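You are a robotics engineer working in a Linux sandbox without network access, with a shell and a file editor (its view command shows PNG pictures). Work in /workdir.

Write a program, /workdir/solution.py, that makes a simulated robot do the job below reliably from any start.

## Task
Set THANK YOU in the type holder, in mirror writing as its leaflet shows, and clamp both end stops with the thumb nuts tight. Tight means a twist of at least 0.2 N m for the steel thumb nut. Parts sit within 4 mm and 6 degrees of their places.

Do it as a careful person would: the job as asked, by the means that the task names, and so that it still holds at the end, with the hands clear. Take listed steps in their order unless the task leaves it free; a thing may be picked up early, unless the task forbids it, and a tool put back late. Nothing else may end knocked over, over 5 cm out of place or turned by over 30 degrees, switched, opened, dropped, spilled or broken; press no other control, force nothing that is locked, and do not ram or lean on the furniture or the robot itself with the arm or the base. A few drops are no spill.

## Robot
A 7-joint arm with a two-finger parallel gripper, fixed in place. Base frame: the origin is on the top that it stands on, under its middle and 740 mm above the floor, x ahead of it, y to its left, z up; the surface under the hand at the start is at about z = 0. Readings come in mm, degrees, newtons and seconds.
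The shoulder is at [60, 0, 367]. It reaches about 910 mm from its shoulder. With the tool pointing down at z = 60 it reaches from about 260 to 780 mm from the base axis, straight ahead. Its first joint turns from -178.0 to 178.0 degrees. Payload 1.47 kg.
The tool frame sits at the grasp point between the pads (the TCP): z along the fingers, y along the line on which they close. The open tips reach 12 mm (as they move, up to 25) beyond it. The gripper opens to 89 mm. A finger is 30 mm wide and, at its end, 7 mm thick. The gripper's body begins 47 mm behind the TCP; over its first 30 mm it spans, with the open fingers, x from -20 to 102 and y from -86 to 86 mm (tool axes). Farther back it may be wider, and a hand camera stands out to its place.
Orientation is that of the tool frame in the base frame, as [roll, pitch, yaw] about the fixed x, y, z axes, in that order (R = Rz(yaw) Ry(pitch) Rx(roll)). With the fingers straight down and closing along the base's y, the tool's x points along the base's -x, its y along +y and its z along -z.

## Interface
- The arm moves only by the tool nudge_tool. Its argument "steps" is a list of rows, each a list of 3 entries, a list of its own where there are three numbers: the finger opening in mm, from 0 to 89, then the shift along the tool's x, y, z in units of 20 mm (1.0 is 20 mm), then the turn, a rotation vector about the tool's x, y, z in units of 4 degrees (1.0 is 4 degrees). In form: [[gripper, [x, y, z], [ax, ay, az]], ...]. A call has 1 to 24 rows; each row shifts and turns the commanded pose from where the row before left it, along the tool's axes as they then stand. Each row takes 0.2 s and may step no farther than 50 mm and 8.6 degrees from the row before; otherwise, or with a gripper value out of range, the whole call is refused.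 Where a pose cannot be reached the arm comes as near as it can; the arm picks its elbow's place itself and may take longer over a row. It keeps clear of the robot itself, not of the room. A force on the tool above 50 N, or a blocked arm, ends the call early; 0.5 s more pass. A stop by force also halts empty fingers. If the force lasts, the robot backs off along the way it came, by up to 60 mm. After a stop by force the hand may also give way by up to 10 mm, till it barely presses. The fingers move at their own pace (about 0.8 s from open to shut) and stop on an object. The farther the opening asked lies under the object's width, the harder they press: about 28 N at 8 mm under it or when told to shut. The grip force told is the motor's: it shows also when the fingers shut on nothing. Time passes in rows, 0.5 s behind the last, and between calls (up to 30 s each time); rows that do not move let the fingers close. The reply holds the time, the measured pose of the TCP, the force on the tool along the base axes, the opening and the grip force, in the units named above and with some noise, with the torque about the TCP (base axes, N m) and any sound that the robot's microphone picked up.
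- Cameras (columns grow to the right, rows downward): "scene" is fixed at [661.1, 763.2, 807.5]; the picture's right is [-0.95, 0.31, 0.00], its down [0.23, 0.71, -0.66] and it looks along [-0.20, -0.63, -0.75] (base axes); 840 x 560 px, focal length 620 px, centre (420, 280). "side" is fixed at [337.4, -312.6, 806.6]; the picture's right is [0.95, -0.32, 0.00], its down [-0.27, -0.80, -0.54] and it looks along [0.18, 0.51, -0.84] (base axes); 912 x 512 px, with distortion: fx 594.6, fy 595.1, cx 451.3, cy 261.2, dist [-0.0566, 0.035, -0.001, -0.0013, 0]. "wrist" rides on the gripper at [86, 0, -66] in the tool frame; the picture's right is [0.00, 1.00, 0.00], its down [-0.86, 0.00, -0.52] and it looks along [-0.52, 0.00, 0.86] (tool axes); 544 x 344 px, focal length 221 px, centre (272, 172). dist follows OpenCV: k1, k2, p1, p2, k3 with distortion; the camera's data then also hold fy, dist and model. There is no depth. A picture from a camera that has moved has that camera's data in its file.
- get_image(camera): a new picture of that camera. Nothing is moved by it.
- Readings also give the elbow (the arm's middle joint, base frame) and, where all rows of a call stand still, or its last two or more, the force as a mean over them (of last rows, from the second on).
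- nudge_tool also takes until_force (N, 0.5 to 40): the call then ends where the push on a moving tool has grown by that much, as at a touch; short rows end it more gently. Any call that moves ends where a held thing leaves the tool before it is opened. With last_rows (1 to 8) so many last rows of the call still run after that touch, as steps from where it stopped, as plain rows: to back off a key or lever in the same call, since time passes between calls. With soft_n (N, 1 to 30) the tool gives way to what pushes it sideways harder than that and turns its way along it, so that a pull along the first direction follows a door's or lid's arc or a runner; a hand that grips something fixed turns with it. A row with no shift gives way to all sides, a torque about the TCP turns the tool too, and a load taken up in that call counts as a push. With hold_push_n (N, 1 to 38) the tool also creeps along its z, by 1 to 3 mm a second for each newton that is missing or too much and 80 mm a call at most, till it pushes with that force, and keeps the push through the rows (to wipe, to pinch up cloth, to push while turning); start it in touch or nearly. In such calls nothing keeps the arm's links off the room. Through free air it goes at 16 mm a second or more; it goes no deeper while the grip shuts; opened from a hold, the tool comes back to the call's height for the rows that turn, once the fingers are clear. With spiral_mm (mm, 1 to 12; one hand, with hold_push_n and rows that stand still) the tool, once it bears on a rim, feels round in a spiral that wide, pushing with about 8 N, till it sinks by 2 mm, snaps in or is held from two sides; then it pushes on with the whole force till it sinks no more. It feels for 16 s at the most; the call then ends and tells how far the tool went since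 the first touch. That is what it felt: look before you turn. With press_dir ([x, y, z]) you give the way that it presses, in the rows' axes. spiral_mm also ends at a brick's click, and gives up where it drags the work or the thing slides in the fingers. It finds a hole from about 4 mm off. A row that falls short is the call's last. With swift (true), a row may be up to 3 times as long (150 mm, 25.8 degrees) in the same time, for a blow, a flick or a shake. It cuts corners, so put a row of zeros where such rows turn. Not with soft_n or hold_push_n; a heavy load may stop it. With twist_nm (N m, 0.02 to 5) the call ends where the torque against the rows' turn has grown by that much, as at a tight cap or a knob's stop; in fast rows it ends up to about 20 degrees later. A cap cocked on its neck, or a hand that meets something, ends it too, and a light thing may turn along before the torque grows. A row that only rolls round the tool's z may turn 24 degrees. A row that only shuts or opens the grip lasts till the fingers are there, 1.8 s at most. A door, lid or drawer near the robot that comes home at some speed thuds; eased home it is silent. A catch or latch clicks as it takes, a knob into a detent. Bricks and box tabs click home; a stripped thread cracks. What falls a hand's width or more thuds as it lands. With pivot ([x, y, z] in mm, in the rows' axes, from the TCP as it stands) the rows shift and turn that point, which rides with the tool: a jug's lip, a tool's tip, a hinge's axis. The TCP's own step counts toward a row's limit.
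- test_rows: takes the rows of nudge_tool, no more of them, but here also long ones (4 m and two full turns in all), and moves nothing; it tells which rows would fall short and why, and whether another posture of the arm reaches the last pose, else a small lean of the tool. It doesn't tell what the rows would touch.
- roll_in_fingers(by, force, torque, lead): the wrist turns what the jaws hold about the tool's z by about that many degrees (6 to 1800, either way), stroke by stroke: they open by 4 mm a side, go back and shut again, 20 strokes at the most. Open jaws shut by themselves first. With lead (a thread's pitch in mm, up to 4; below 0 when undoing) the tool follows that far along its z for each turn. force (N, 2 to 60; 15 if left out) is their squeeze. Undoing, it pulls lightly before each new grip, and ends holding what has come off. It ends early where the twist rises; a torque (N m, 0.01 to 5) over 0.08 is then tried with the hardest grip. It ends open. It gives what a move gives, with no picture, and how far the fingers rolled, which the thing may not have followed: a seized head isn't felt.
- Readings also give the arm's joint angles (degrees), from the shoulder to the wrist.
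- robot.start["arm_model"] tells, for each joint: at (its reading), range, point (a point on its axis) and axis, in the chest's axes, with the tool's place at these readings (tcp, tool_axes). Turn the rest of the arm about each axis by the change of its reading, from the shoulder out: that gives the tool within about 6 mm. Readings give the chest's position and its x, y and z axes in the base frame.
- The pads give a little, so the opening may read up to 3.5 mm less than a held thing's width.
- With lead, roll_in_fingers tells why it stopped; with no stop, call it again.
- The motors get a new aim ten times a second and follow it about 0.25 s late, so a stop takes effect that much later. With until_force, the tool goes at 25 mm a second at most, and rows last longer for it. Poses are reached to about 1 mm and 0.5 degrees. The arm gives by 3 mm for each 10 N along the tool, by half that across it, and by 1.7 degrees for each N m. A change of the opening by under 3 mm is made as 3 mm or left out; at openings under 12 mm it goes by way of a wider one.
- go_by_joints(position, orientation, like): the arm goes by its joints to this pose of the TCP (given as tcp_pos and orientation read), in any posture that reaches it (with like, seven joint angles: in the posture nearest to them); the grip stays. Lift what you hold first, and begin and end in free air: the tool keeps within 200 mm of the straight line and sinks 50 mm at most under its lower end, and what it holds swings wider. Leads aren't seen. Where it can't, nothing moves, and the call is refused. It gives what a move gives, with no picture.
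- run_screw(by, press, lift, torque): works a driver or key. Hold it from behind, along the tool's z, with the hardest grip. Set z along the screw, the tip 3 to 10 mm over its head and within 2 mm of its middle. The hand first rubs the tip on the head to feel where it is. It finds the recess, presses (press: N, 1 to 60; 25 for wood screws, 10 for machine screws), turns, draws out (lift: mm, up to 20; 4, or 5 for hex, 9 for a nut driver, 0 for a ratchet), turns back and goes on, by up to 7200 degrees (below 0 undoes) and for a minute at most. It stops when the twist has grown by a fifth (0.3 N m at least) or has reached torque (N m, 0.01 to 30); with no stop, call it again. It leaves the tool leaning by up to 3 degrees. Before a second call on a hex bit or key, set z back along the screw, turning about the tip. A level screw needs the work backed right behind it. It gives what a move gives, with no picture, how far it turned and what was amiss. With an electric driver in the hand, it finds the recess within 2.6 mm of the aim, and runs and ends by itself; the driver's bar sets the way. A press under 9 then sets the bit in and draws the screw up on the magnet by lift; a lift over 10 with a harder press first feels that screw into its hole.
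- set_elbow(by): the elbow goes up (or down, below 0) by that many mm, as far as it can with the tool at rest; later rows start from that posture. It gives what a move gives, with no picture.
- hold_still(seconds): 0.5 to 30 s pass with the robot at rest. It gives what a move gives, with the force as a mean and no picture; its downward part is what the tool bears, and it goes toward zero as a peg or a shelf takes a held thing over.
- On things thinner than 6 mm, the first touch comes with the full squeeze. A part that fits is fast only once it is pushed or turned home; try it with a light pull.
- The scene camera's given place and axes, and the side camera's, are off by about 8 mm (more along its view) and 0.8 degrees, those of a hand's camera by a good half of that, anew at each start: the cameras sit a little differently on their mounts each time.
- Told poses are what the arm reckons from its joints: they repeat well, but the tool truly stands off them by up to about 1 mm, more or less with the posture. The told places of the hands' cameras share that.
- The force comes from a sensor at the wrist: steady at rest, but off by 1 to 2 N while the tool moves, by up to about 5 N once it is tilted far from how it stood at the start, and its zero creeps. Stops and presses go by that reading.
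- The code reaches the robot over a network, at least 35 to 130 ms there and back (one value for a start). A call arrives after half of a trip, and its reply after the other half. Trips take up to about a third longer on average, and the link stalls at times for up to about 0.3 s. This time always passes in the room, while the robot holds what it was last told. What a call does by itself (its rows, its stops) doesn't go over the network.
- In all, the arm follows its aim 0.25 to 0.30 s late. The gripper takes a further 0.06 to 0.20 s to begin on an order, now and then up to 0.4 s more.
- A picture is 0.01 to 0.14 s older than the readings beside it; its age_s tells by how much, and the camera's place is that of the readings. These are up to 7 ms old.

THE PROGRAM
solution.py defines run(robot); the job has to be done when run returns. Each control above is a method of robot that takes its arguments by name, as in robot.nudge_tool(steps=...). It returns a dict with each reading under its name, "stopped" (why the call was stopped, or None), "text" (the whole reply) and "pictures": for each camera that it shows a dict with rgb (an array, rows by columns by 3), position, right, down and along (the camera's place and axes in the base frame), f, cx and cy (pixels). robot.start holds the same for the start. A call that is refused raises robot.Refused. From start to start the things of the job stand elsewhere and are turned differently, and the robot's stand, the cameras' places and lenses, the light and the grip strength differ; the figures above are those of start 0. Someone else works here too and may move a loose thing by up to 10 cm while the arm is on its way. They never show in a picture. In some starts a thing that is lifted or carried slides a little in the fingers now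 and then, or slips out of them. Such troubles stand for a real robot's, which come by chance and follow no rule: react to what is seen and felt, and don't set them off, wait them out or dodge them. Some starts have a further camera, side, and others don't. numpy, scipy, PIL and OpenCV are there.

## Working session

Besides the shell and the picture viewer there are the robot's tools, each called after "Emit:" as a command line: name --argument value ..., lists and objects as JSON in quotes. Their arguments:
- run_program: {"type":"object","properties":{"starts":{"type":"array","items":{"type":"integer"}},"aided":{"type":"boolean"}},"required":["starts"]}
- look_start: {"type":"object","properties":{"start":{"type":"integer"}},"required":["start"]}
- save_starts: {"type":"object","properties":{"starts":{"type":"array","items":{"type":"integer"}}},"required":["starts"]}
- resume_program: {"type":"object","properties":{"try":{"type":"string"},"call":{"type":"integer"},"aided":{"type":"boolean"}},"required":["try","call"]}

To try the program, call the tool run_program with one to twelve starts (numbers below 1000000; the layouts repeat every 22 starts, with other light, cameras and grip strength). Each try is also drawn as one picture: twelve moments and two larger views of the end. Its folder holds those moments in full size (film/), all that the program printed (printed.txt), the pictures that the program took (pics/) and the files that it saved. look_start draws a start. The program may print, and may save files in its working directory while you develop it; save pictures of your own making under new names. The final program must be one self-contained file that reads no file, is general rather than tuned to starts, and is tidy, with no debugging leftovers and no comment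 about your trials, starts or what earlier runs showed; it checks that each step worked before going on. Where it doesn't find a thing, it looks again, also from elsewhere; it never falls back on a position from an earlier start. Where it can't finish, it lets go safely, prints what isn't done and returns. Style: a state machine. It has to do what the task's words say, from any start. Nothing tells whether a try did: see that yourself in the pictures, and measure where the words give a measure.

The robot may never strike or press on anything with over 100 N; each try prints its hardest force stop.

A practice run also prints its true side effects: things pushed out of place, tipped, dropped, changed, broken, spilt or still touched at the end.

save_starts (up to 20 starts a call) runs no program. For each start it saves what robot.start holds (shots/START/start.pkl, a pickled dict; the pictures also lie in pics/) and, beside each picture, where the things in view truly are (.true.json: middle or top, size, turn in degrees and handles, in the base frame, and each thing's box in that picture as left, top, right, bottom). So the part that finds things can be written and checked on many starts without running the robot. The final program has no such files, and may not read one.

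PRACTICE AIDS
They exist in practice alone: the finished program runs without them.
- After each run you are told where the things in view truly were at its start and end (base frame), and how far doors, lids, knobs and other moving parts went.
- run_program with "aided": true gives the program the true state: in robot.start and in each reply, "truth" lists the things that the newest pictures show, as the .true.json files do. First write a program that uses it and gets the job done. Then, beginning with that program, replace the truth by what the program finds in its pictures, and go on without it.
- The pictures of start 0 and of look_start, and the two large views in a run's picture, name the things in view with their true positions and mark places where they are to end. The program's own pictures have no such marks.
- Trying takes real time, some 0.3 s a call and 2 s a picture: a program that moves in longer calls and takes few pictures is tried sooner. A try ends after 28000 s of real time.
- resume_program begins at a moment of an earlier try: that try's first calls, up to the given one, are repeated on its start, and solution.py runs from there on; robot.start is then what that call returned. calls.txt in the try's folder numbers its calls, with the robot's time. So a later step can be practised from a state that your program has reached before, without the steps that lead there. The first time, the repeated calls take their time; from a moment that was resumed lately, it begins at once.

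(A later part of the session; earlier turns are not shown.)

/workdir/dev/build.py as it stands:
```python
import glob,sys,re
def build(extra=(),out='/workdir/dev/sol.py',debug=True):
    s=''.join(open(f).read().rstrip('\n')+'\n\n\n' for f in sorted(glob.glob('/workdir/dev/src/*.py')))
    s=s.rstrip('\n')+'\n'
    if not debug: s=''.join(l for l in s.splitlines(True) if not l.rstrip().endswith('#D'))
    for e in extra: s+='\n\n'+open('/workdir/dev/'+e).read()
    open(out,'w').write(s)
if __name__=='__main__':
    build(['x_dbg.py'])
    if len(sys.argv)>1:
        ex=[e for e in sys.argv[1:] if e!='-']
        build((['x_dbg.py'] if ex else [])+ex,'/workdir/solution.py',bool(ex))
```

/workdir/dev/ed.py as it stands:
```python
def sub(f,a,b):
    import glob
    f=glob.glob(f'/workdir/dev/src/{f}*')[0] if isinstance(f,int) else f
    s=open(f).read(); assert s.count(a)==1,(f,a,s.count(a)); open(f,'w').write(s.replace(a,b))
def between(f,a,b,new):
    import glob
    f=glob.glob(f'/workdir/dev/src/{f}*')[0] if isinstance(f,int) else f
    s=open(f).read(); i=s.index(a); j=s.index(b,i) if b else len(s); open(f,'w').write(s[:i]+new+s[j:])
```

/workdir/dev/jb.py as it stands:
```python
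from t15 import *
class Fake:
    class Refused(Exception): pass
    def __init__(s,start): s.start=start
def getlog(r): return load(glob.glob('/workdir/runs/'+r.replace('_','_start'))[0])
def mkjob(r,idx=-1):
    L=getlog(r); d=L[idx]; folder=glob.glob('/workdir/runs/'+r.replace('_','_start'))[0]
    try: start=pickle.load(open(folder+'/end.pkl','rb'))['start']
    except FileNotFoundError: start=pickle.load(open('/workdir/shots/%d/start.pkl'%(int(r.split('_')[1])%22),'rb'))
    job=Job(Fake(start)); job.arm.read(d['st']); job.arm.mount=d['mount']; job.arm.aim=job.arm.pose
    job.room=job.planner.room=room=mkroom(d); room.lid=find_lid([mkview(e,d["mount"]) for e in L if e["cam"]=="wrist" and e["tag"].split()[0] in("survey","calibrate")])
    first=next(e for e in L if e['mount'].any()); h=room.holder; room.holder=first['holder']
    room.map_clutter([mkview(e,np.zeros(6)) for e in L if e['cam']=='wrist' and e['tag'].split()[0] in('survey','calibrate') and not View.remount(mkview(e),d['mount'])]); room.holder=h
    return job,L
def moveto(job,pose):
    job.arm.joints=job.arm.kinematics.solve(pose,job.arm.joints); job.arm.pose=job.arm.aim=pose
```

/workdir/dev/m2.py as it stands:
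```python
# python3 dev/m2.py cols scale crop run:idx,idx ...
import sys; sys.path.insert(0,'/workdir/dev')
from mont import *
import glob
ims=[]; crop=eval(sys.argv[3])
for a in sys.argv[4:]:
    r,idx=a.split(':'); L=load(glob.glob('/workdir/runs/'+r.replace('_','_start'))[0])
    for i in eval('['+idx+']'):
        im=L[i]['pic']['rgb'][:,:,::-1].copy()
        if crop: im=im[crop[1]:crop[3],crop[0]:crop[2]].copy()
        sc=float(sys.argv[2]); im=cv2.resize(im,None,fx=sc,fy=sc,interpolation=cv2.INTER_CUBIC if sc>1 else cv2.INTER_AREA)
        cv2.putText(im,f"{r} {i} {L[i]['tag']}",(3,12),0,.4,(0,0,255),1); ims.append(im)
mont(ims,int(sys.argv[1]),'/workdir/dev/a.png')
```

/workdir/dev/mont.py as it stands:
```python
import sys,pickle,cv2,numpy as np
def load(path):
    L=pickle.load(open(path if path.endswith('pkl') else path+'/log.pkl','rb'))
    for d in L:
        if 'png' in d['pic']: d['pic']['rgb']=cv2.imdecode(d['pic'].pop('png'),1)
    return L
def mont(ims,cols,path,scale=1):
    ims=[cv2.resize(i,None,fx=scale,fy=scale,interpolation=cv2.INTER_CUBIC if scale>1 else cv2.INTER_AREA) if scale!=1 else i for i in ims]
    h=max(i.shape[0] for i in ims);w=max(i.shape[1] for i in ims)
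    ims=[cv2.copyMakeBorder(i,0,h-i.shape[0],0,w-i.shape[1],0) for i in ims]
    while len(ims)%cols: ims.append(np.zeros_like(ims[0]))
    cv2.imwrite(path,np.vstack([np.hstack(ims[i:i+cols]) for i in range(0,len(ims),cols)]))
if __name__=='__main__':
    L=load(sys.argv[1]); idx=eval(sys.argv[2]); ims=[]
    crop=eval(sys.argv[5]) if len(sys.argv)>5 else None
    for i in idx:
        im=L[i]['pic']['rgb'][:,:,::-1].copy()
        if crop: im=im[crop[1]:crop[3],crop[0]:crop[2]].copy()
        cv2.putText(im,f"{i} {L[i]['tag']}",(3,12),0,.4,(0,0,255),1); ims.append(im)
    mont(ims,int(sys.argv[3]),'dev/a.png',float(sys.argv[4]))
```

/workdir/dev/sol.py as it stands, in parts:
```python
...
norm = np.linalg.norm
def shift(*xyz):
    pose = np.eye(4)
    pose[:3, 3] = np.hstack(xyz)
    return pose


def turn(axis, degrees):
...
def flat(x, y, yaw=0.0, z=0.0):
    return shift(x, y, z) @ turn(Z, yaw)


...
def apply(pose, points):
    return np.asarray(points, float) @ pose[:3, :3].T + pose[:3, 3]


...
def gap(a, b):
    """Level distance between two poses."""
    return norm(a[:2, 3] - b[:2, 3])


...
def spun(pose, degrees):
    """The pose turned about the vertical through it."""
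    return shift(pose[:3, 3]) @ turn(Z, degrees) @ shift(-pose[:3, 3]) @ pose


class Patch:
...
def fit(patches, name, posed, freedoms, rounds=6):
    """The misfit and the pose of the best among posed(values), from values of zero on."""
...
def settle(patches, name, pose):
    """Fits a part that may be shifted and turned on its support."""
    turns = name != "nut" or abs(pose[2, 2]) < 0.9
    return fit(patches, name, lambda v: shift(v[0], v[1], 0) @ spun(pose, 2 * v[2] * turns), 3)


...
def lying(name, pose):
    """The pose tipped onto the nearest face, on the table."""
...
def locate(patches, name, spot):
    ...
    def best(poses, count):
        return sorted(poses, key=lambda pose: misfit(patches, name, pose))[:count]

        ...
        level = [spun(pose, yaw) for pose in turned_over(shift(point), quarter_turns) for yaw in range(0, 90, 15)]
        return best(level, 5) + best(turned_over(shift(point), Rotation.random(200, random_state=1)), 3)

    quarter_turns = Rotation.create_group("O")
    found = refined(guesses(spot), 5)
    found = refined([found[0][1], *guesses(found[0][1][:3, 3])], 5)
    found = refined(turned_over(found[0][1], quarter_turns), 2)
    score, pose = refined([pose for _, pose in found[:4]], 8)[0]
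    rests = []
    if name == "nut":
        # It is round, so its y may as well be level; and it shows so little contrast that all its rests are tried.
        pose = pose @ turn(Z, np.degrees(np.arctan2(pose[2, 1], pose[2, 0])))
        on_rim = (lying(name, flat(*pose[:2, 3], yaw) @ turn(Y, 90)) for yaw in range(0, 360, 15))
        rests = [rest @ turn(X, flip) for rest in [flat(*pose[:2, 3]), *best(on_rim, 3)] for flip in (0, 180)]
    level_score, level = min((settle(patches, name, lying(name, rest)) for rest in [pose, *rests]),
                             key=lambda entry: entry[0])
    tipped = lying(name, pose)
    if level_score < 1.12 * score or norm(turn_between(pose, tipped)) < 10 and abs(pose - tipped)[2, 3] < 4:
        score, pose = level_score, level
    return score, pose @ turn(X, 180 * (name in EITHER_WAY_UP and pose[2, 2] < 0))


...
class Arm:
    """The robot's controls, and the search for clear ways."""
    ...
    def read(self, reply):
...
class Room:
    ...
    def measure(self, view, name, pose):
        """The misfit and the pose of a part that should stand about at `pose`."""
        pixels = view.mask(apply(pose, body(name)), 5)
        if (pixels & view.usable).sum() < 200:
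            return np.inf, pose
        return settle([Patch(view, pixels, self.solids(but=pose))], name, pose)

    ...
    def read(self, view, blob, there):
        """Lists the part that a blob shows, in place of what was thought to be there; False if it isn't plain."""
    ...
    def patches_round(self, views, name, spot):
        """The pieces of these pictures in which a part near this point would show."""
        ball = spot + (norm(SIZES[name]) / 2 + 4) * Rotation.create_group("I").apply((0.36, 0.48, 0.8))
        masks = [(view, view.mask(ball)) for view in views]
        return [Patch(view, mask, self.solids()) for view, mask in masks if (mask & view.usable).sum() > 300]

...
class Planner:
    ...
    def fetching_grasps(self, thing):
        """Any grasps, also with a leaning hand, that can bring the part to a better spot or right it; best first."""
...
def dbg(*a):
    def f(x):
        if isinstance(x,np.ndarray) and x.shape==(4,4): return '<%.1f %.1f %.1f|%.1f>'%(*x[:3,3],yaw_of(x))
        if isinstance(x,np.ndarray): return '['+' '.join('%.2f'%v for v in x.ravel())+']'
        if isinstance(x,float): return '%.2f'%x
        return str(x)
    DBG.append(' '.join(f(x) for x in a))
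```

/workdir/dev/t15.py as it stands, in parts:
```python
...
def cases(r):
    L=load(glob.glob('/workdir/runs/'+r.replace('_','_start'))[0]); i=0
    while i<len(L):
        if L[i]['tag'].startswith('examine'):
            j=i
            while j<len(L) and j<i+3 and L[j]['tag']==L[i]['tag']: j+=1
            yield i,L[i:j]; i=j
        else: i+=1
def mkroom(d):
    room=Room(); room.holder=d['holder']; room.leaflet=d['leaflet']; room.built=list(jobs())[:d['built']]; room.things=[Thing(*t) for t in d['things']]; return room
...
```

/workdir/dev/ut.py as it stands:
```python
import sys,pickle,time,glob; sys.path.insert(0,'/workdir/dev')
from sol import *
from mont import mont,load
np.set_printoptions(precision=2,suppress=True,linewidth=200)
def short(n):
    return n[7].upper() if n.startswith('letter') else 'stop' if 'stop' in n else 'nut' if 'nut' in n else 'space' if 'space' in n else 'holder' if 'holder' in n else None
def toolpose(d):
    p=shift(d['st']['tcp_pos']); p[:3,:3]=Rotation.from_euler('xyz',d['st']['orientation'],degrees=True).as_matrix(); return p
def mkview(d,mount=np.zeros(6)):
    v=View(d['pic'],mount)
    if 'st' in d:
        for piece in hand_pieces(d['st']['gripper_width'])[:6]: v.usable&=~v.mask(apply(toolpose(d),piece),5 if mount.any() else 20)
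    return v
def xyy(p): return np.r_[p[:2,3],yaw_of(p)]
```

View /workdir/dev/a.png

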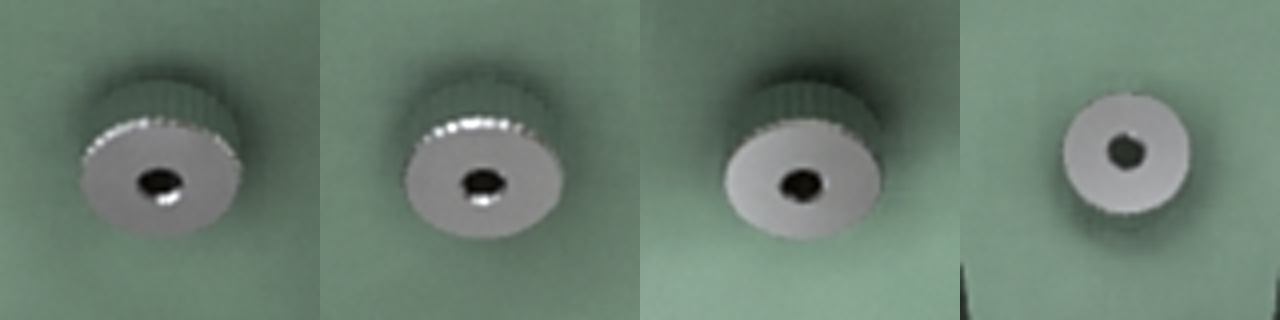

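```bash
cd /workdir/dev; cat t15.py | head -30; grep -n "" ../runs/056_start136/dbg.txt | sed -n '/DROP space/,$p' | grep -v "  pic\|stray" | head -24 | cut -c1-220; cat > t63.py <<'E'
from jb import *
job,L=mkjob('056_136',-1)
for i,d in enumerate(L):
    v=[(np.round(t['centre']).tolist(),t['yaw']) for t in d['truth'] or [] if 'letter v' in t['name']]
    if v and (i==0 or v!=globals().get('pv')): print(i,d['tag'],v)
    if v: pv=v
i=max(i for i,d in enumerate(L) if d['tag'].startswith('approach') or any(n=='space' for n,p in d['things']) ); print(i,L[i]['tag'],[(n,p[:3,3].round().tolist()) for n,p in L[i]['things']])
print(len(L))
E
python3 t63.py
```

```text
# offline test of locate on logged examine triples
from ut import *
def cases(r):
    L=load(glob.glob('/workdir/runs/'+r.replace('_','_start'))[0]); i=0
    while i<len(L):
        if L[i]['tag'].startswith('examine'):
            j=i
            while j<len(L) and j<i+3 and L[j]['tag']==L[i]['tag']: j+=1
            yield i,L[i:j]; i=j
        else: i+=1
def mkroom(d):
    room=Room(); room.holder=d['holder']; room.leaflet=d['leaflet']; room.built=list(jobs())[:d['built']]; room.things=[Thing(*t) for t in d['things']]; return room
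if __name__=='__main__':
  import sol
  for r in sys.argv[1:]:
    for i,ds in cases(r):
        name=ds[0]['tag'].split()[1]; room=mkroom(ds[0]); views=[mkview(d,d['mount']) for d in ds]
        rays=[(v.place,apply(toolpose(d),apply(turn(Y,-18),Z))-toolpose(d)[:3,3]) for v,d in zip(views,ds)]; A=sum(np.eye(3)-np.outer(r,r) for p,r in rays); b=sum((np.eye(3)-np.outer(r,r))@p for p,r in rays); g=apply(toolpose(ds[0]),Arm.CAMERA+140*apply(turn(Y,-18),Z)); aim=np.linalg.solve(A+1e-3*np.eye(3),b+1e-3*g)
        ts=[t for d in ds for t in d['truth'] if short(t['name'])==name]
        t=min(ts,key=lambda t:norm(np.array(t['centre'])-aim)) if ts else None
        t0=time.time(); spot=(room.find_strays(views,name,aim,40)+[aim])[0]; t1=time.time()
        score,pose=room.examine(views,name,spot)
        tilt=np.degrees(np.arccos(np.clip(pose[2,2],-1,1)))
        err=pose[:3,3]-t['centre'] if t else np.zeros(3)
        bad=t is None or norm(err)>2.5 or abs(tilt-t['tilt'])>8 and (len(name)==1 or abs(180-tilt-t['tilt'])>8)
        print(r,i,name,'score %.2f'%score,'spot',(spot-t['centre']).round() if t else None,'err',err.round(1),'tilt %.0f'%tilt,t and t['tilt'],'yaw %.0f'%yaw_of(pose),t and t['yaw'],'t %.1f %.1f'%(t1-t0,time.time()-t1),'BAD'*bool(bad),flush=True)
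378:! DROP space 0.53 [28.70 -303.80 98.80]
379:lost space <8.4 -313.4 106.4|-137.8>
380:! 5 the space slipped out of the fingers
381:search space <8.6 -312.9 136.0|-137.8>
386:examine space <1.6 -319.2 199.8|117.4>
393:! examined space <4.9 -218.0 7.0|-88.3> [-1.00 -0.00 0.00] 0.21 3
394:inspect space <0.0 -214.3 85.5|-27.3>
395:  things None[0, -107] E[516, -270] U[479, -257] stop[296, -366] nut[59, -224] O[65, -343] R[-70, -271] V[-9, -200] nut[-17, -252] stop[-165, -315] Y[558, -106] space[5, -218]
396:choose space <0.0 -214.3 85.5|-27.3>
397:review space <0.0 -214.3 85.5|-27.3>
400:  review 2 [True, True, True, True, True]
401:choose space <242.3 -143.6 156.9|-43.6>
402:approach space <242.3 -143.6 156.9|-43.6>
403:! 5 the space cannot be reached
404:search space <242.3 -143.6 156.9|-43.6>
408:examine space <4.3 -218.9 200.1|-123.6>
415:! examined space <4.7 -218.2 7.0|-54.1> [-1.00 -0.00 0.00] 0.20 3
416:inspect space <18.3 -211.7 85.6|-143.7>
417:  things None[0, -107] E[516, -270] U[479, -257] stop[296, -366] nut[59, -224] O[65, -343] R[-70, -271] V[-9, -200] nut[-17, -252] stop[-165, -315] Y[558, -106] space[5, -218]
418:choose space <18.3 -211.7 85.6|-143.7>
419:approach space <18.3 -211.7 85.6|-143.7>
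420:! 5 the space cannot be reached
421:search space <18.3 -211.7 85.6|-143.7>
425:examine space <4.5 -218.2 200.5|161.3>
3 survey None [([-10.0, -200.0, 12.0], -180.0)]
95 search space [([-13.0, -191.0, 12.0], -158.0)]
101 review space [(None, [0.0, -107.0, 10.0]), ('E', [516.0, -270.0, 12.0]), ('U', [479.0, -257.0, 12.0]), ('stop', [296.0, -366.0, 8.0]), ('nut', [59.0, -224.0, 6.0]), ('O', [65.0, -343.0, 12.0]), ('R', [-70.0, -271.0, 12.0]), ('V', [-9.0, -200.0, 12.0]), ('nut', [-17.0, -252.0, 6.0]), ('stop', [-165.0, -315.0, 8.0]), ('Y', [558.0, -106.0, 12.0]), ('space', [5.0, -218.0, 7.0])]
197
```

```bash
cd /workdir/dev; cat > t64.py <<'E'
from jb import *
job,L=mkjob('056_136',101)
R=job.room; T={ (t.name,round(t.pose[0,3])):t for t in R.things}
sp=[t for t in R.things if t.name=='space'][0]; V=[t for t in R.things if t.name=='V'][0]; nuts=[t for t in R.things if t.name=='nut']
def n(): return len(list(itertools.islice(job.planner.fetching_grasps(sp),10)))
print(sp.pose.round(2)); print('as is',n())
all_=list(R.things)
for drop in ([nuts[0]],[nuts[1]],nuts):
    R.things=[t for t in all_ if t not in drop]; print('without',[t.pose[:2,3].round() for t in drop],n())
R.things=all_
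vs=[mkview(L[i],L[i]['mount']) for i in (97,98,99)]; print([L[i]['tag'] for i in (97,98,99)])
for t in R.things:
    if t.name and 0<gap(t.pose,sp.pose)<70:
        print(t.name,t.pose[:2,3].round(),[round(R.measure(v,t.name,t.pose)[0],2) for v in vs])
V.pose=flat(-13,-191,-158,11.5); print('V true',n())
R.things=[t for t in all_ if t not in nuts]; print('both',n())
E
python3 t64.py; python3 m2.py 3 1.0 None 056_136:97,98,99
```

```text
[[   0.      0.98    0.19    4.93]
 [  -0.      0.19   -0.98 -217.98]
 [  -1.     -0.      0.      7.  ]
 [   0.      0.      0.      1.  ]]
as is 0
without [array([  59., -224.])] 0
without [array([ -17., -252.])] 10
without [array([  59., -224.]), array([ -17., -252.])] 10
['examine space', 'examine space', 'examine space']
nut [  59. -224.] [np.float64(0.24), np.float64(0.26), np.float64(0.63)]
V [  -9. -200.] [np.float64(0.93), np.float64(0.85), np.float64(0.73)]
nut [ -17. -252.] [np.float64(0.92), np.float64(0.95), np.float64(0.39)]
V true 10
both 10
```

View /workdir/dev/a.png

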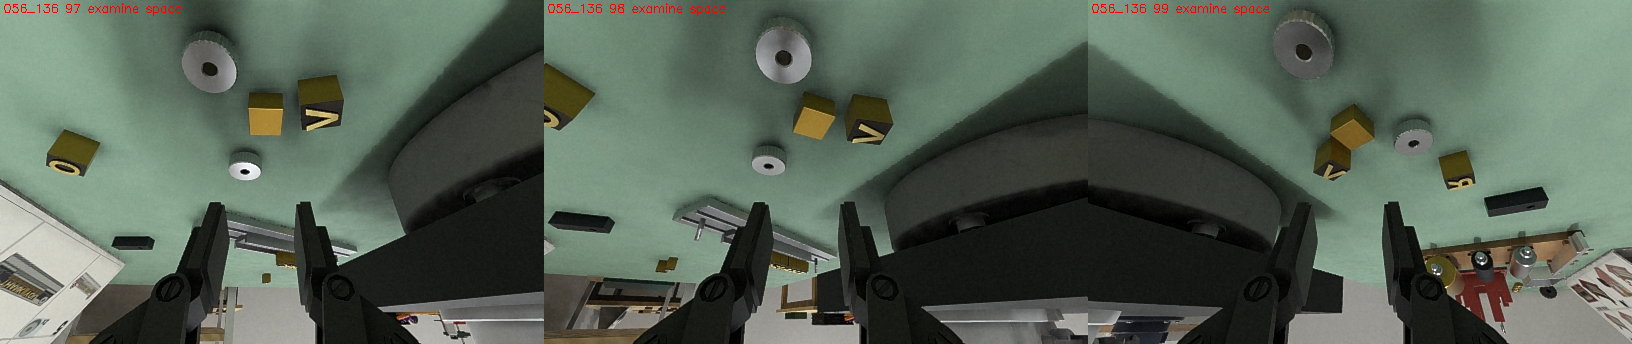

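```bash
cd /workdir/dev; cp sol.py sol_old.py; python3 - <<'E'
from ed import *
# (c)
sub(55,'''    rests = []
    if name == "nut":
''','''    rest = tipped = lying(name, pose)
    if name == "nut":
''')
between(55,'''        rests = [rest @ turn(X, flip)''','''    if level_score < 1.12''','''        rests = (rest @ turn(X, flip) for rest in [flat(*pose[:2, 3]), *best(on_rim, 3)] for flip in (0, 180))
        rest = tipped = lying(name, pose)
        rest = min((settle(patches, name, lying(name, rest), sunk=True) for rest in [pose, *rests]),
                   key=lambda entry: entry[0])[1]
    level_score, level = settle(patches, name, lying(name, rest))
''')
E
sed -n 22,62p src/55_fallen.py; grep -n "def settle" -A5 src/50_shapes.py
```

```text
def locate(patches, name, spot):
    """The misfit and the pose of a part that lies near a point, any way up."""
    def best(poses, count):
        return sorted(poses, key=lambda pose: misfit(patches, name, pose))[:count]

    def refined(poses, rounds):
        found = [fit(patches, name, functools.partial(tumbled, pose), 6, rounds) for pose in poses]
        return sorted(found, key=lambda entry: entry[0])

    def guesses(point):
        level = [spun(pose, yaw) for pose in turned_over(shift(point), quarter_turns) for yaw in range(0, 90, 15)]
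        return best(level, 5) + best(turned_over(shift(point), Rotation.random(200, random_state=1)), 3)

    quarter_turns = Rotation.create_group("O")
    found = refined(guesses(spot), 5)
    found = refined([found[0][1], *guesses(found[0][1][:3, 3])], 5)
    found = refined(turned_over(found[0][1], quarter_turns), 2)
    score, pose = refined([pose for _, pose in found[:4]], 8)[0]
    rest = tipped = lying(name, pose)
    if name == "nut":
        # It is round, so its y may as well be level; and it shows so little contrast that all its rests are tried.
        pose = pose @ turn(Z, np.degrees(np.arctan2(pose[2, 1], pose[2, 0])))
        on_rim = (lying(name, flat(*pose[:2, 3], yaw) @ turn(Y, 90)) for yaw in range(0, 360, 15))
        rests = (rest @ turn(X, flip) for rest in [flat(*pose[:2, 3]), *best(on_rim, 3)] for flip in (0, 180))
        rest = tipped = lying(name, pose)
        rest = min((settle(patches, name, lying(name, rest), sunk=True) for rest in [pose, *rests]),
                   key=lambda entry: entry[0])[1]
    level_score, level = settle(patches, name, lying(name, rest))
    if level_score < 1.12 * score or norm(turn_between(pose, tipped)) < 10 and abs(pose - tipped)[2, 3] < 4:
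        score, pose = level_score, level
    return score, pose @ turn(X, 180 * (name in EITHER_WAY_UP and pose[2, 2] < 0))


def has_slid(before, pixels, after):
    """True if the edges within these pixels have moved between two pictures from the hand."""
    smooth = (cv2.GaussianBlur(np.sqrt(view.rgb), (0, 0), 0.8) for view in (before, after))
    first, second = (np.sqrt(norm(cv2.Sobel(image, cv2.CV_32F, 0, 1), axis=2)) for image in smooth)
    rows, columns = np.nonzero(pixels & before.usable)
    match = {by: np.corrcoef(first[rows, columns], second[rows + by, columns])[0, 1] for by in range(-15, 16)}
146:def settle(patches, name, pose):
147-    """Fits a part that may be shifted and turned on its support."""
148-    turns = name != "nut" or abs(pose[2, 2]) < 0.9
149-    return fit(patches, name, lambda v: shift(v[0], v[1], 0) @ spun(pose, 2 * v[2] * turns), 3)
150-
151-
```

```bash
cd /workdir/dev; python3 - <<'E'
from ed import *
between(50,'def settle(','def upright_types','''def settle(patches, name, pose, freedoms=3):
    """Fits a part that may be shifted and turned on its support; a fourth freedom is its height."""
    turns = name != "nut" or abs(pose[2, 2]) < 0.9
    return fit(patches, name, lambda v: shift(v[0], v[1], v[3:].sum()) @ spun(pose, 2 * v[2] * turns), freedoms)


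''')
between(55,'''    rest = tipped = lying(name, pose)
    if name''','''    if level_score < 1.12''','''    rest = pose
    if name == "nut":
        # It is round, so its y may as well be level; and it shows so little contrast that all its rests are tried.
        pose = pose @ turn(Z, np.degrees(np.arctan2(pose[2, 1], pose[2, 0])))
        on_rim = (lying(name, flat(*pose[:2, 3], yaw) @ turn(Y, 90)) for yaw in range(0, 360, 15))
        rests = (rest @ turn(X, flip) for rest in [flat(*pose[:2, 3]), *best(on_rim, 3)] for flip in (0, 180))
        _, rest = min((settle(patches, name, lying(name, rest), 4) for rest in [pose, *rests]),
                      key=lambda entry: entry[0])
    level_score, level = settle(patches, name, lying(name, rest))
    tipped = lying(name, pose)
''')
E
python3 build.py; cat > t65.py <<'E'
# all logged nut examinations: old and new locate against the truth
from t15 import *
import sol_old
runs=sorted(glob.glob('/workdir/runs/0[345][0-9]_start*'))
runs=[r for r in runs if int(r.split('/')[-1][:3])>=36]
part=int(sys.argv[1])
for folder in runs[part::2]:
    try: txt=open(folder+'/dbg.txt').read()
    except FileNotFoundError: continue
    if 'examined nut' not in txt: continue
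    r=folder.split('/')[-1].replace('_start','_')
    for i,ds in cases(r):
        if ds[0]['tag']!='examine nut' or len(ds)<2: continue
        room=mkroom(ds[0]); views=[mkview(d,d['mount']) for d in ds]
        g=apply(toolpose(ds[0]),Arm.CAMERA+140*apply(turn(Y,-18),Z))
        ts=[t for d in ds for t in d['truth'] or [] if short(t['name'])=='nut']
        t=min(ts,key=lambda t:norm(np.array(t['centre'])-g)) if ts else None
        if t is None or norm((t['centre']-g)[:2])>45: continue
        spot=np.array(t['centre'])+(2,-2,2); room.things=[x for x in room.things if norm(x.pose[:3,3]-spot)>10]
        P=room.patches_round(views,'nut',spot)
        if not P: continue
        out=[]
        for f in (sol_old.locate,locate):
            s,p=f(P,'nut',spot); tilt=np.degrees(np.arccos(np.clip(p[2,2],-1,1))); err=p[:3,3]-t['centre']
            out.append('%.2f %3.0f %s %s'%(s,tilt,err.round(1),'BAD' if abs(tilt-t['tilt'])>10 or norm(err)>3 else ''))
        print(r,i,t['tilt'],t['centre'][2],'|',*[o+' |' for o in out],flush=True)
E
(timeout 560 python3 t65.py 0 > t65a.txt 2>&1 & timeout 560 python3 t65.py 1 > t65b.txt 2>&1; wait); cat t65a.txt t65b.txt | wc -l; grep -h "BAD\|Error" t65a.txt t65b.txt;  cat t65a.txt t65b.txt | awk '{print $3}' | sort -n | uniq -c | tr '\n' ' '; tail -n1 t65a.txt t65b.txt
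```

```text
26
040_66 111 0 7.0 | 0.51 180 [-0.  -0.7 -0.5] BAD | 0.54   0 [-0.4 -0.2 -0.5]  |
      9 0      16 90       1 180 ==> t65a.txt <==
047_82 62 0 7.0 | 0.34   0 [ 0.8  0.7 -0.5]  | 0.34   0 [ 0.8  0.7 -0.5]  |

==> t65b.txt <==
037_62 186 90 13.0 | 0.56  90 [ 1.2 -0.2  0. ]  | 0.56  90 [ 1.1 -0.2  0. ]  |
```

```bash
cd /workdir/dev; wc -l src/*.py; cat src/30_arm.py; cat src/60_robot.py
```

```text
    97 src/10_geometry.py
    85 src/20_parts.py
   135 src/30_arm.py
   130 src/40_view.py
   132 src/45_holder.py
   203 src/50_shapes.py
    65 src/55_fallen.py
   198 src/60_robot.py
   196 src/65_room.py
   201 src/70_plans.py
   548 src/80_job.py
  1990 total
# ---------------------------------------------------------------- arm and room

SHOULDER = np.array([60.0, 0.0])
JOINT_RESERVE = (5, 5, 5, 2.5, 5, 5, 10)
UNFOLDED = (-8, 0, 122, 0, 55)  # joints 2 to 6 of a posture that is far from all limits


def block(pose, size, margin):
    """An obstacle: a box about `pose`, grown by `margin`."""
    return inverse(pose), np.array(size, float) / 2, margin


PLATE_POINTS = grid(np.linspace(-140, 135, 15), np.linspace(-135, 215, 15), (70, 100))
FOOT_POINTS = circles(114, 0, 10)
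PLATE = block(shift(PLATE_POINTS.mean(0)), np.ptp(PLATE_POINTS, axis=0), 4)
CORNER = block(shift(135, 215, 85), (0, 0, 30), 12)
POLE = block(shift(-100, 170, 550), (0, 0, 900), 42)
COLUMN = block(shift(60, 0, 230), (0, 0, 260), 72)
TABLE = block(shift(0, 0, -500), (4000, 4000, 1000), 1.5)
STAND = [PLATE, CORNER, POLE, COLUMN, TABLE]
MAP_CELL, MAP_CELLS = 10, 240


def map_cells(points):
    return tuple(np.clip(np.rint(points[:, :2] / MAP_CELL).astype(int) + MAP_CELLS // 2, 0, MAP_CELLS - 1).T)


def clear_of(points, blocks, radius=0.0):
    """True if balls of `radius` about the points stay out of all blocks."""
    frames, halves, margins = (np.array(column) for column in zip(*blocks))
    middle = points.mean(0)
    away = norm(np.maximum(abs(frames[:, :3, :3] @ middle + frames[:, :3, 3]) - halves, 0), axis=1)
    near = np.nonzero(away < norm(points - middle, axis=1).max() + margins + radius)[0]
    for i in near[np.argsort(away[near])]:
        outside = np.maximum(abs(apply(frames[i], points)) - halves[i], 0)
        if (outside ** 2).sum(1).min() < (margins[i] + radius) ** 2:
            return False
    return True


class Obstacles:
    """Blocks, and a map of the heights of whatever else stands about."""

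    def __init__(self, blocks, heights):
        self.blocks, self.heights = blocks, heights

    def clear(self, points, radius=0.0, stand=STAND):
        heights = self.heights[map_cells(points)]
        return (not ((heights > 0) & (points[:, 2] - radius < heights)).any()
                and clear_of(points, stand + self.blocks, radius))

    def hand_clear(self, pose, opening, radius=0.0):
        return self.clear(apply(pose, hand_points(round(opening))), radius)

    def arm_clear(self, links):
        return self.clear(links, 48, [PLATE, POLE, TABLE])


def finger_reach(opening):
    """How far the finger tips stand beyond the TCP."""
    return np.interp(opening, (0, 12, 24, 37, 55, 70, 89), (24.5, 25.5, 25.6, 24.6, 22.1, 18.9, 12.5))


def hand_pieces(opening):
    """The hand as convex clouds of points in the tool frame; the first six are the fingers."""
    tip, pad, knuckle = finger_reach(opening), opening / 2, 58 + opening / 3
    across = np.linspace(-15, 15, 5)
    ends, roots, links = [], [], []
    for side in (np.array([1, 1, 1]), np.array([1, -1, 1])):
        ends.append(grid(across, (pad, pad + 7), np.linspace(tip, tip - 17, 3)) * side)
        roots.append(grid(across, (pad, pad + 14), np.linspace(tip - 19, tip - 40, 3)) * side)
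        spine = [(pad + 16, tip - 33), (pad + 4, tip - 45), (pad / 2 + 31, -20), (pad / 3 + 46, -30),
                 (knuckle - 2, -40), (knuckle, -50), (knuckle, -70), (10, -60)]
        links.append(np.array([(x, y, z) for x in (-8, 8) for y, z in spine]) * side)
    body = np.vstack([grid((-half, 0, half), (-50, -25, 0, 25, 50), (z,))
                      for half, z in ((21, -47), (26, -70), (31, -100), (38, -140), (38, -200))])
    box = grid((-58, -33), (-17, 0, 17), (-85, -108, -130))
    camera = np.vstack([grid((72, 87, 103), (-16, 0, 16), (-61, -80, -100)), grid((55,), (0,), (-115,))])
    return ends + roots + links + [body, box, camera]


@functools.lru_cache(maxsize=None)
def hand_points(opening):
    return np.vstack(hand_pieces(opening))


class Kinematics:
    def __init__(self, start):
        model, chest = start["arm_model"], np.array(start["chest position"])
        self.at = np.array(model["at"])
        self.low, self.high = np.array(model["range"]).T + np.outer((1, -1), JOINT_RESERVE)
        self.points = np.array(model["point"]) + chest
        self.axes = np.array(model["axis"]) / norm(model["axis"], axis=1, keepdims=True)
        self.tool = shift(np.array(model["tcp"]) + chest)
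        self.tool[:3, :3] = np.array(model["tool_axes"]).T

    def forward(self, joints):
        """The tool's pose, and a point on and the direction of each joint's axis."""
        pose, points, axes = np.eye(4), [], []
        for point, axis, angle in zip(self.points, self.axes, joints - self.at):
            points.append(apply(pose, point))
            axes.append(pose[:3, :3] @ axis)
            step = turn(axis, angle)
            step[:3, 3] = point - step[:3, :3] @ point
            pose = pose @ step
        return pose @ self.tool, np.array(points), np.array(axes)

    def solve(self, goal, near=None):
        """Joint angles for a tool pose, with the elbow up; None if there are none."""
        wrist = apply(goal, -250 * Z)
        if norm(wrist - self.points[1]) > 740:
            return None
        joints = near
        if near is None:
            bearing = np.degrees(np.arctan2(wrist[1], wrist[0] - SHOULDER[0]))
            joints = np.array([bearing, 20, 0, 115, 0, 45, wrap(bearing - yaw_of(goal))])
        freedom = np.array([1, 1, 0.3, 1, 1, 1, 1])
        for _ in range(40):
            pose, points, axes = self.forward(joints)
            twist = pose[:3, :3] @ np.radians(turn_between(pose, goal))
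            error = np.r_[goal[:3, 3] - pose[:3, 3], 200 * twist]
            if norm(error) < 0.5:
                joints = np.r_[joints[:6], wrap(joints[6])]
                return joints if (joints > self.low).all() and (joints < self.high).all() else None
            jacobian = np.vstack([np.cross(axes, pose[:3, 3] - points).T, 200 * axes.T]) * freedom
            step = freedom * (jacobian.T @ np.linalg.solve(jacobian @ jacobian.T + 60 * np.eye(6), error))
            joints = joints + np.degrees(step) * min(1, 0.4 / abs(step).max())
        return None

    def links(self, joints):
        """Points along the forearm and the wrist."""
        pose, points, _ = self.forward(joints)
        return np.vstack([np.linspace(points[3], points[5], 5), apply(pose, [-220 * Z, -280 * Z])])


# ---------------------------------------------------------------- moving

class Stuck(Exception):
    """The job cannot go on."""


class Slipped(Exception):
    """What the fingers held is gone."""


class Arm:
    """The robot's controls, and the search for clear ways."""

    CAMERA = np.array([86.0, 0.0, -66.0])

    def __init__(self, robot):
        self.robot = robot
        self.kinematics = Kinematics(robot.start)
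        self.mount = np.zeros(6)
        self.load = None
        self.read(robot.start)
        self.opening = min(self.width, 89)
        self.aim = self.pose

    def read(self, reply):
        self.pose = shift(reply["tcp_pos"])
        self.pose[:3, :3] = Rotation.from_euler("xyz", reply["orientation"], degrees=True).as_matrix()
        self.joints = np.array(reply["joint angles"])
        self.width = reply["gripper_width"]
        self.twist = reply["ft_torque"][2]
        self.force = np.array(reply["wrist_force"])  #D
        self.stopped = reply["stopped"] or ("out of reach" if "out of reach" in reply["text"] else None)
        if self.stopped:
            self.aim = self.pose
        if self.load is not None and (self.width < 8 or "left the tool" in (self.stopped or "")):
            self.load, self.aim = None, self.pose
            raise Slipped

    def rows(self, rows, **options):
        self.read(self.robot.nudge_tool(steps=rows, **options))

    def grip(self, opening):
        self.opening = opening
        self.rows([[opening, [0, 0, 0], [0, 0, 0]]])

    def rows_along(self, poses):
        """The rows that lead from the commanded pose through these poses."""
        return [[self.opening, ((inverse(a) @ b)[:3, 3] / 20).tolist(), (turn_between(a, b) / 4).tolist()]
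                for a, b in zip([self.aim, *poses], poses)]

    def can_follow(self, poses):
        some = poses[::-1][::len(poses) // 24 + 1][::-1]
        return "fall short" not in self.robot.test_rows(steps=self.rows_along(some))["text"]

    def follow(self, poses, **options):
        """Moves through poses that lie close together; False if it was stopped."""
        rows = self.rows_along(poses)
        for first in range(0, len(rows), 24):
            self.rows(rows[first:first + 24], **options)
            if self.stopped:
                return False
        self.aim = poses[-1]
        return True

    def can_slide(self, goal):
        return self.can_follow(straight(self.aim, goal, 10))

    def slide(self, goal, step=20.0, **options):
        """Moves straight to a pose; False if it was stopped."""
        return self.follow(straight(self.aim, goal, step), **options)

    def roll(self, degrees, step=24, sink=0.0, **options):
        """Turns the hand about its own axis, sinking so many mm a row; False if it was stopped."""
        count = int(np.ceil(abs(degrees) / step))
        if count:
            self.rows([[self.opening, [0, 0, sink / 20], [0, 0, degrees / count / 4]]] * count, **options)
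            self.aim = self.pose
        return not (count and self.stopped)

    def feel_in(self):
        """Lets what bears on a rim feel its way round until it sinks in."""
        self.rows([[self.opening, [0, 0, 0], [0, 0, 0]]] * 4, hold_push_n=6, spiral_mm=3)
        self.aim = self.pose

    def look(self):
        view = View(self.robot.get_image(camera="wrist")["pictures"]["wrist"], self.mount, self.pose, self.width)
        for piece in hand_pieces(self.width)[:6]:
            view.usable &= ~view.mask(apply(self.pose, piece), 5 if self.mount.any() else 18)
        return view

    def posture(self, poses, obstacles, opening):
        """Joint angles for the first of these poses, if all of them can be reached and are clear."""
        if not all(obstacles.hand_clear(pose, opening) for pose in poses):
            return None
        found = [None]
        for pose in poses:
            joints = self.kinematics.solve(pose, found[-1])
            if joints is None or not obstacles.arm_clear(self.kinematics.links(joints)):
                return None
            found.append(joints)
        return found[1] if np.ptp(found[1:], axis=0).max() < 45 else None

    def reachable(self, poses, obstacles):
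        """(pose, joints) for those of these poses that can be reached and are clear."""
        postures = ((pose, self.posture([pose], obstacles, self.width)) for pose in poses)
        return (entry for entry in postures if entry[1] is not None)

    def effort(self, joints):
        """How long the way to this posture is."""
        return norm((joints - self.joints) * (1.5, 1.5, 1, 1, 0.7, 0.7, 0.45))

    def leg(self, start, end, obstacles):
        """Stops along a straight way in joint space, or None if that way isn't clear."""
        count = int(norm((end - start) * (3, 3, 3, 2, 1, 1, 0.7)) / 9) + 2
        track = []
        for i, joints in enumerate(np.linspace(start, end, count + 1)[1:-1]):
            pose = self.kinematics.forward(joints)[0]
            slack = min(8, i, count - 2 - i)
            if not (obstacles.hand_clear(pose, self.width, slack) and obstacles.arm_clear(self.kinematics.links(joints))
                    and (self.load is None or obstacles.clear(apply(pose, self.load), slack))):
                return None
            track.append(pose[:3, 3])
        ends = [self.kinematics.forward(joints)[0][:3, 3] for joints in (start, end)]
        middle = track[len(track) // 2]
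        if norm(middle - np.mean(ends, axis=0)) < 130 and middle[2] > min(ends[0][2], ends[1][2]) - 30:
            return [end]
        half = (start + end) / 2
        first, second = self.leg(start, half, obstacles), self.leg(half, end, obstacles)
        return first and second and first + second

    def raised(self, joints, height, obstacles):
        """A posture about above the given one that a clear leg leads to."""
        pose = self.kinematics.forward(joints)[0]
        if pose[2, 3] >= height:
            return joints
        outward = np.r_[pose[:2, 3] - SHOULDER, 0] / norm(pose[:2, 3] - SHOULDER)
        for out in (0, -40, 40, -90, 90, -160):
            above = self.kinematics.solve(shift(out * outward + (height - pose[2, 3]) * Z) @ pose, joints)
            if above is not None and abs(above[6] - joints[6]) < 90 and self.leg(joints, above, obstacles):
                return above
        return None

    def route(self, joints, height, unfolded, obstacles):
        """Stops along a clear way at this height at least, if need be by way of an unfolded arm."""
        vias = [self.raised(self.joints, height, obstacles), self.raised(joints, height, obstacles)]
        if vias[0] is None or vias[1] is None:
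            return None
        if unfolded:
            vias[1:1] = [np.r_[via[0], UNFOLDED, via[6]] for via in vias]
        stops = [self.joints, *vias, joints]
        legs = [self.leg(a, b, obstacles) for a, b in zip(stops, stops[1:]) if a is not b]
        return sum(legs, []) if all(legs) else None

    def swing(self, pose, joints):
        """Goes along one leg; where the robot finds no way by its joints, the leg is spelled out in rows."""
        angles = Rotation.from_matrix(pose[:3, :3]).as_euler("xyz", degrees=True)
        try:
            self.read(self.robot.go_by_joints(position=pose[:3, 3].tolist(), orientation=angles.tolist(),
                                              like=joints.tolist()))
        except self.robot.Refused:
            count = int(abs(joints - self.joints) @ (3, 3, 3, 2, 1, 1, 1) / 6) + 2
            track = [self.kinematics.forward(step)[0] for step in np.linspace(self.joints, joints, count)[1:-1]]
            dbg('! rows', self.joints.round(), joints.round(), count)  #D
            if not self.can_follow(track + [pose]):
                raise
            return self.follow(track + [pose])
        self.aim = self.pose.copy()
        if not self.stopped:
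            self.aim[:3, 3] = pose[:3, 3]
        return not self.stopped

    def travel(self, goal, joints, obstacles):
        """Goes to a pose in the given posture by the lowest clear way; False if it didn't get there."""
        for unfolded in (False, True):
            routes = (self.route(joints, height, unfolded, obstacles) for height in (0, 115, 150, 220, 320)[unfolded:])
            stops = next(filter(None, routes), None)
            if stops:
                poses = [self.kinematics.forward(stop)[0] for stop in stops[:-1]] + [goal]
                with contextlib.suppress(self.robot.Refused):
                    return all(map(self.swing, poses, stops))
        return False

    def viewpoints(self, target, distance, slant, obstacles, headings):
        """Clear poses that show a point in the upper middle of the picture, about `slant` off plumb; best first."""
        found = []
        for heading, tilt in itertools.product(headings, (0, 18, -12, -24, 35, 55)):
            axes = hand_down(heading, tilt)
            ray = apply(axes @ turn(Y, -18), Z)
            camera = target - distance * ray
            if not clear_of(np.linspace(camera, target, 25), [PLATE], 16):
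                continue
            pose = shift(camera - apply(axes, self.CAMERA)) @ axes
            joints = self.posture([pose], obstacles, self.width) if obstacles.hand_clear(pose, self.width, 8) else None
            if joints is not None:
                found.append((self.effort(joints) + 4 * abs(18 - tilt - slant), pose, joints))
        return [entry[1:] for entry in sorted(found, key=lambda entry: entry[0])]
```

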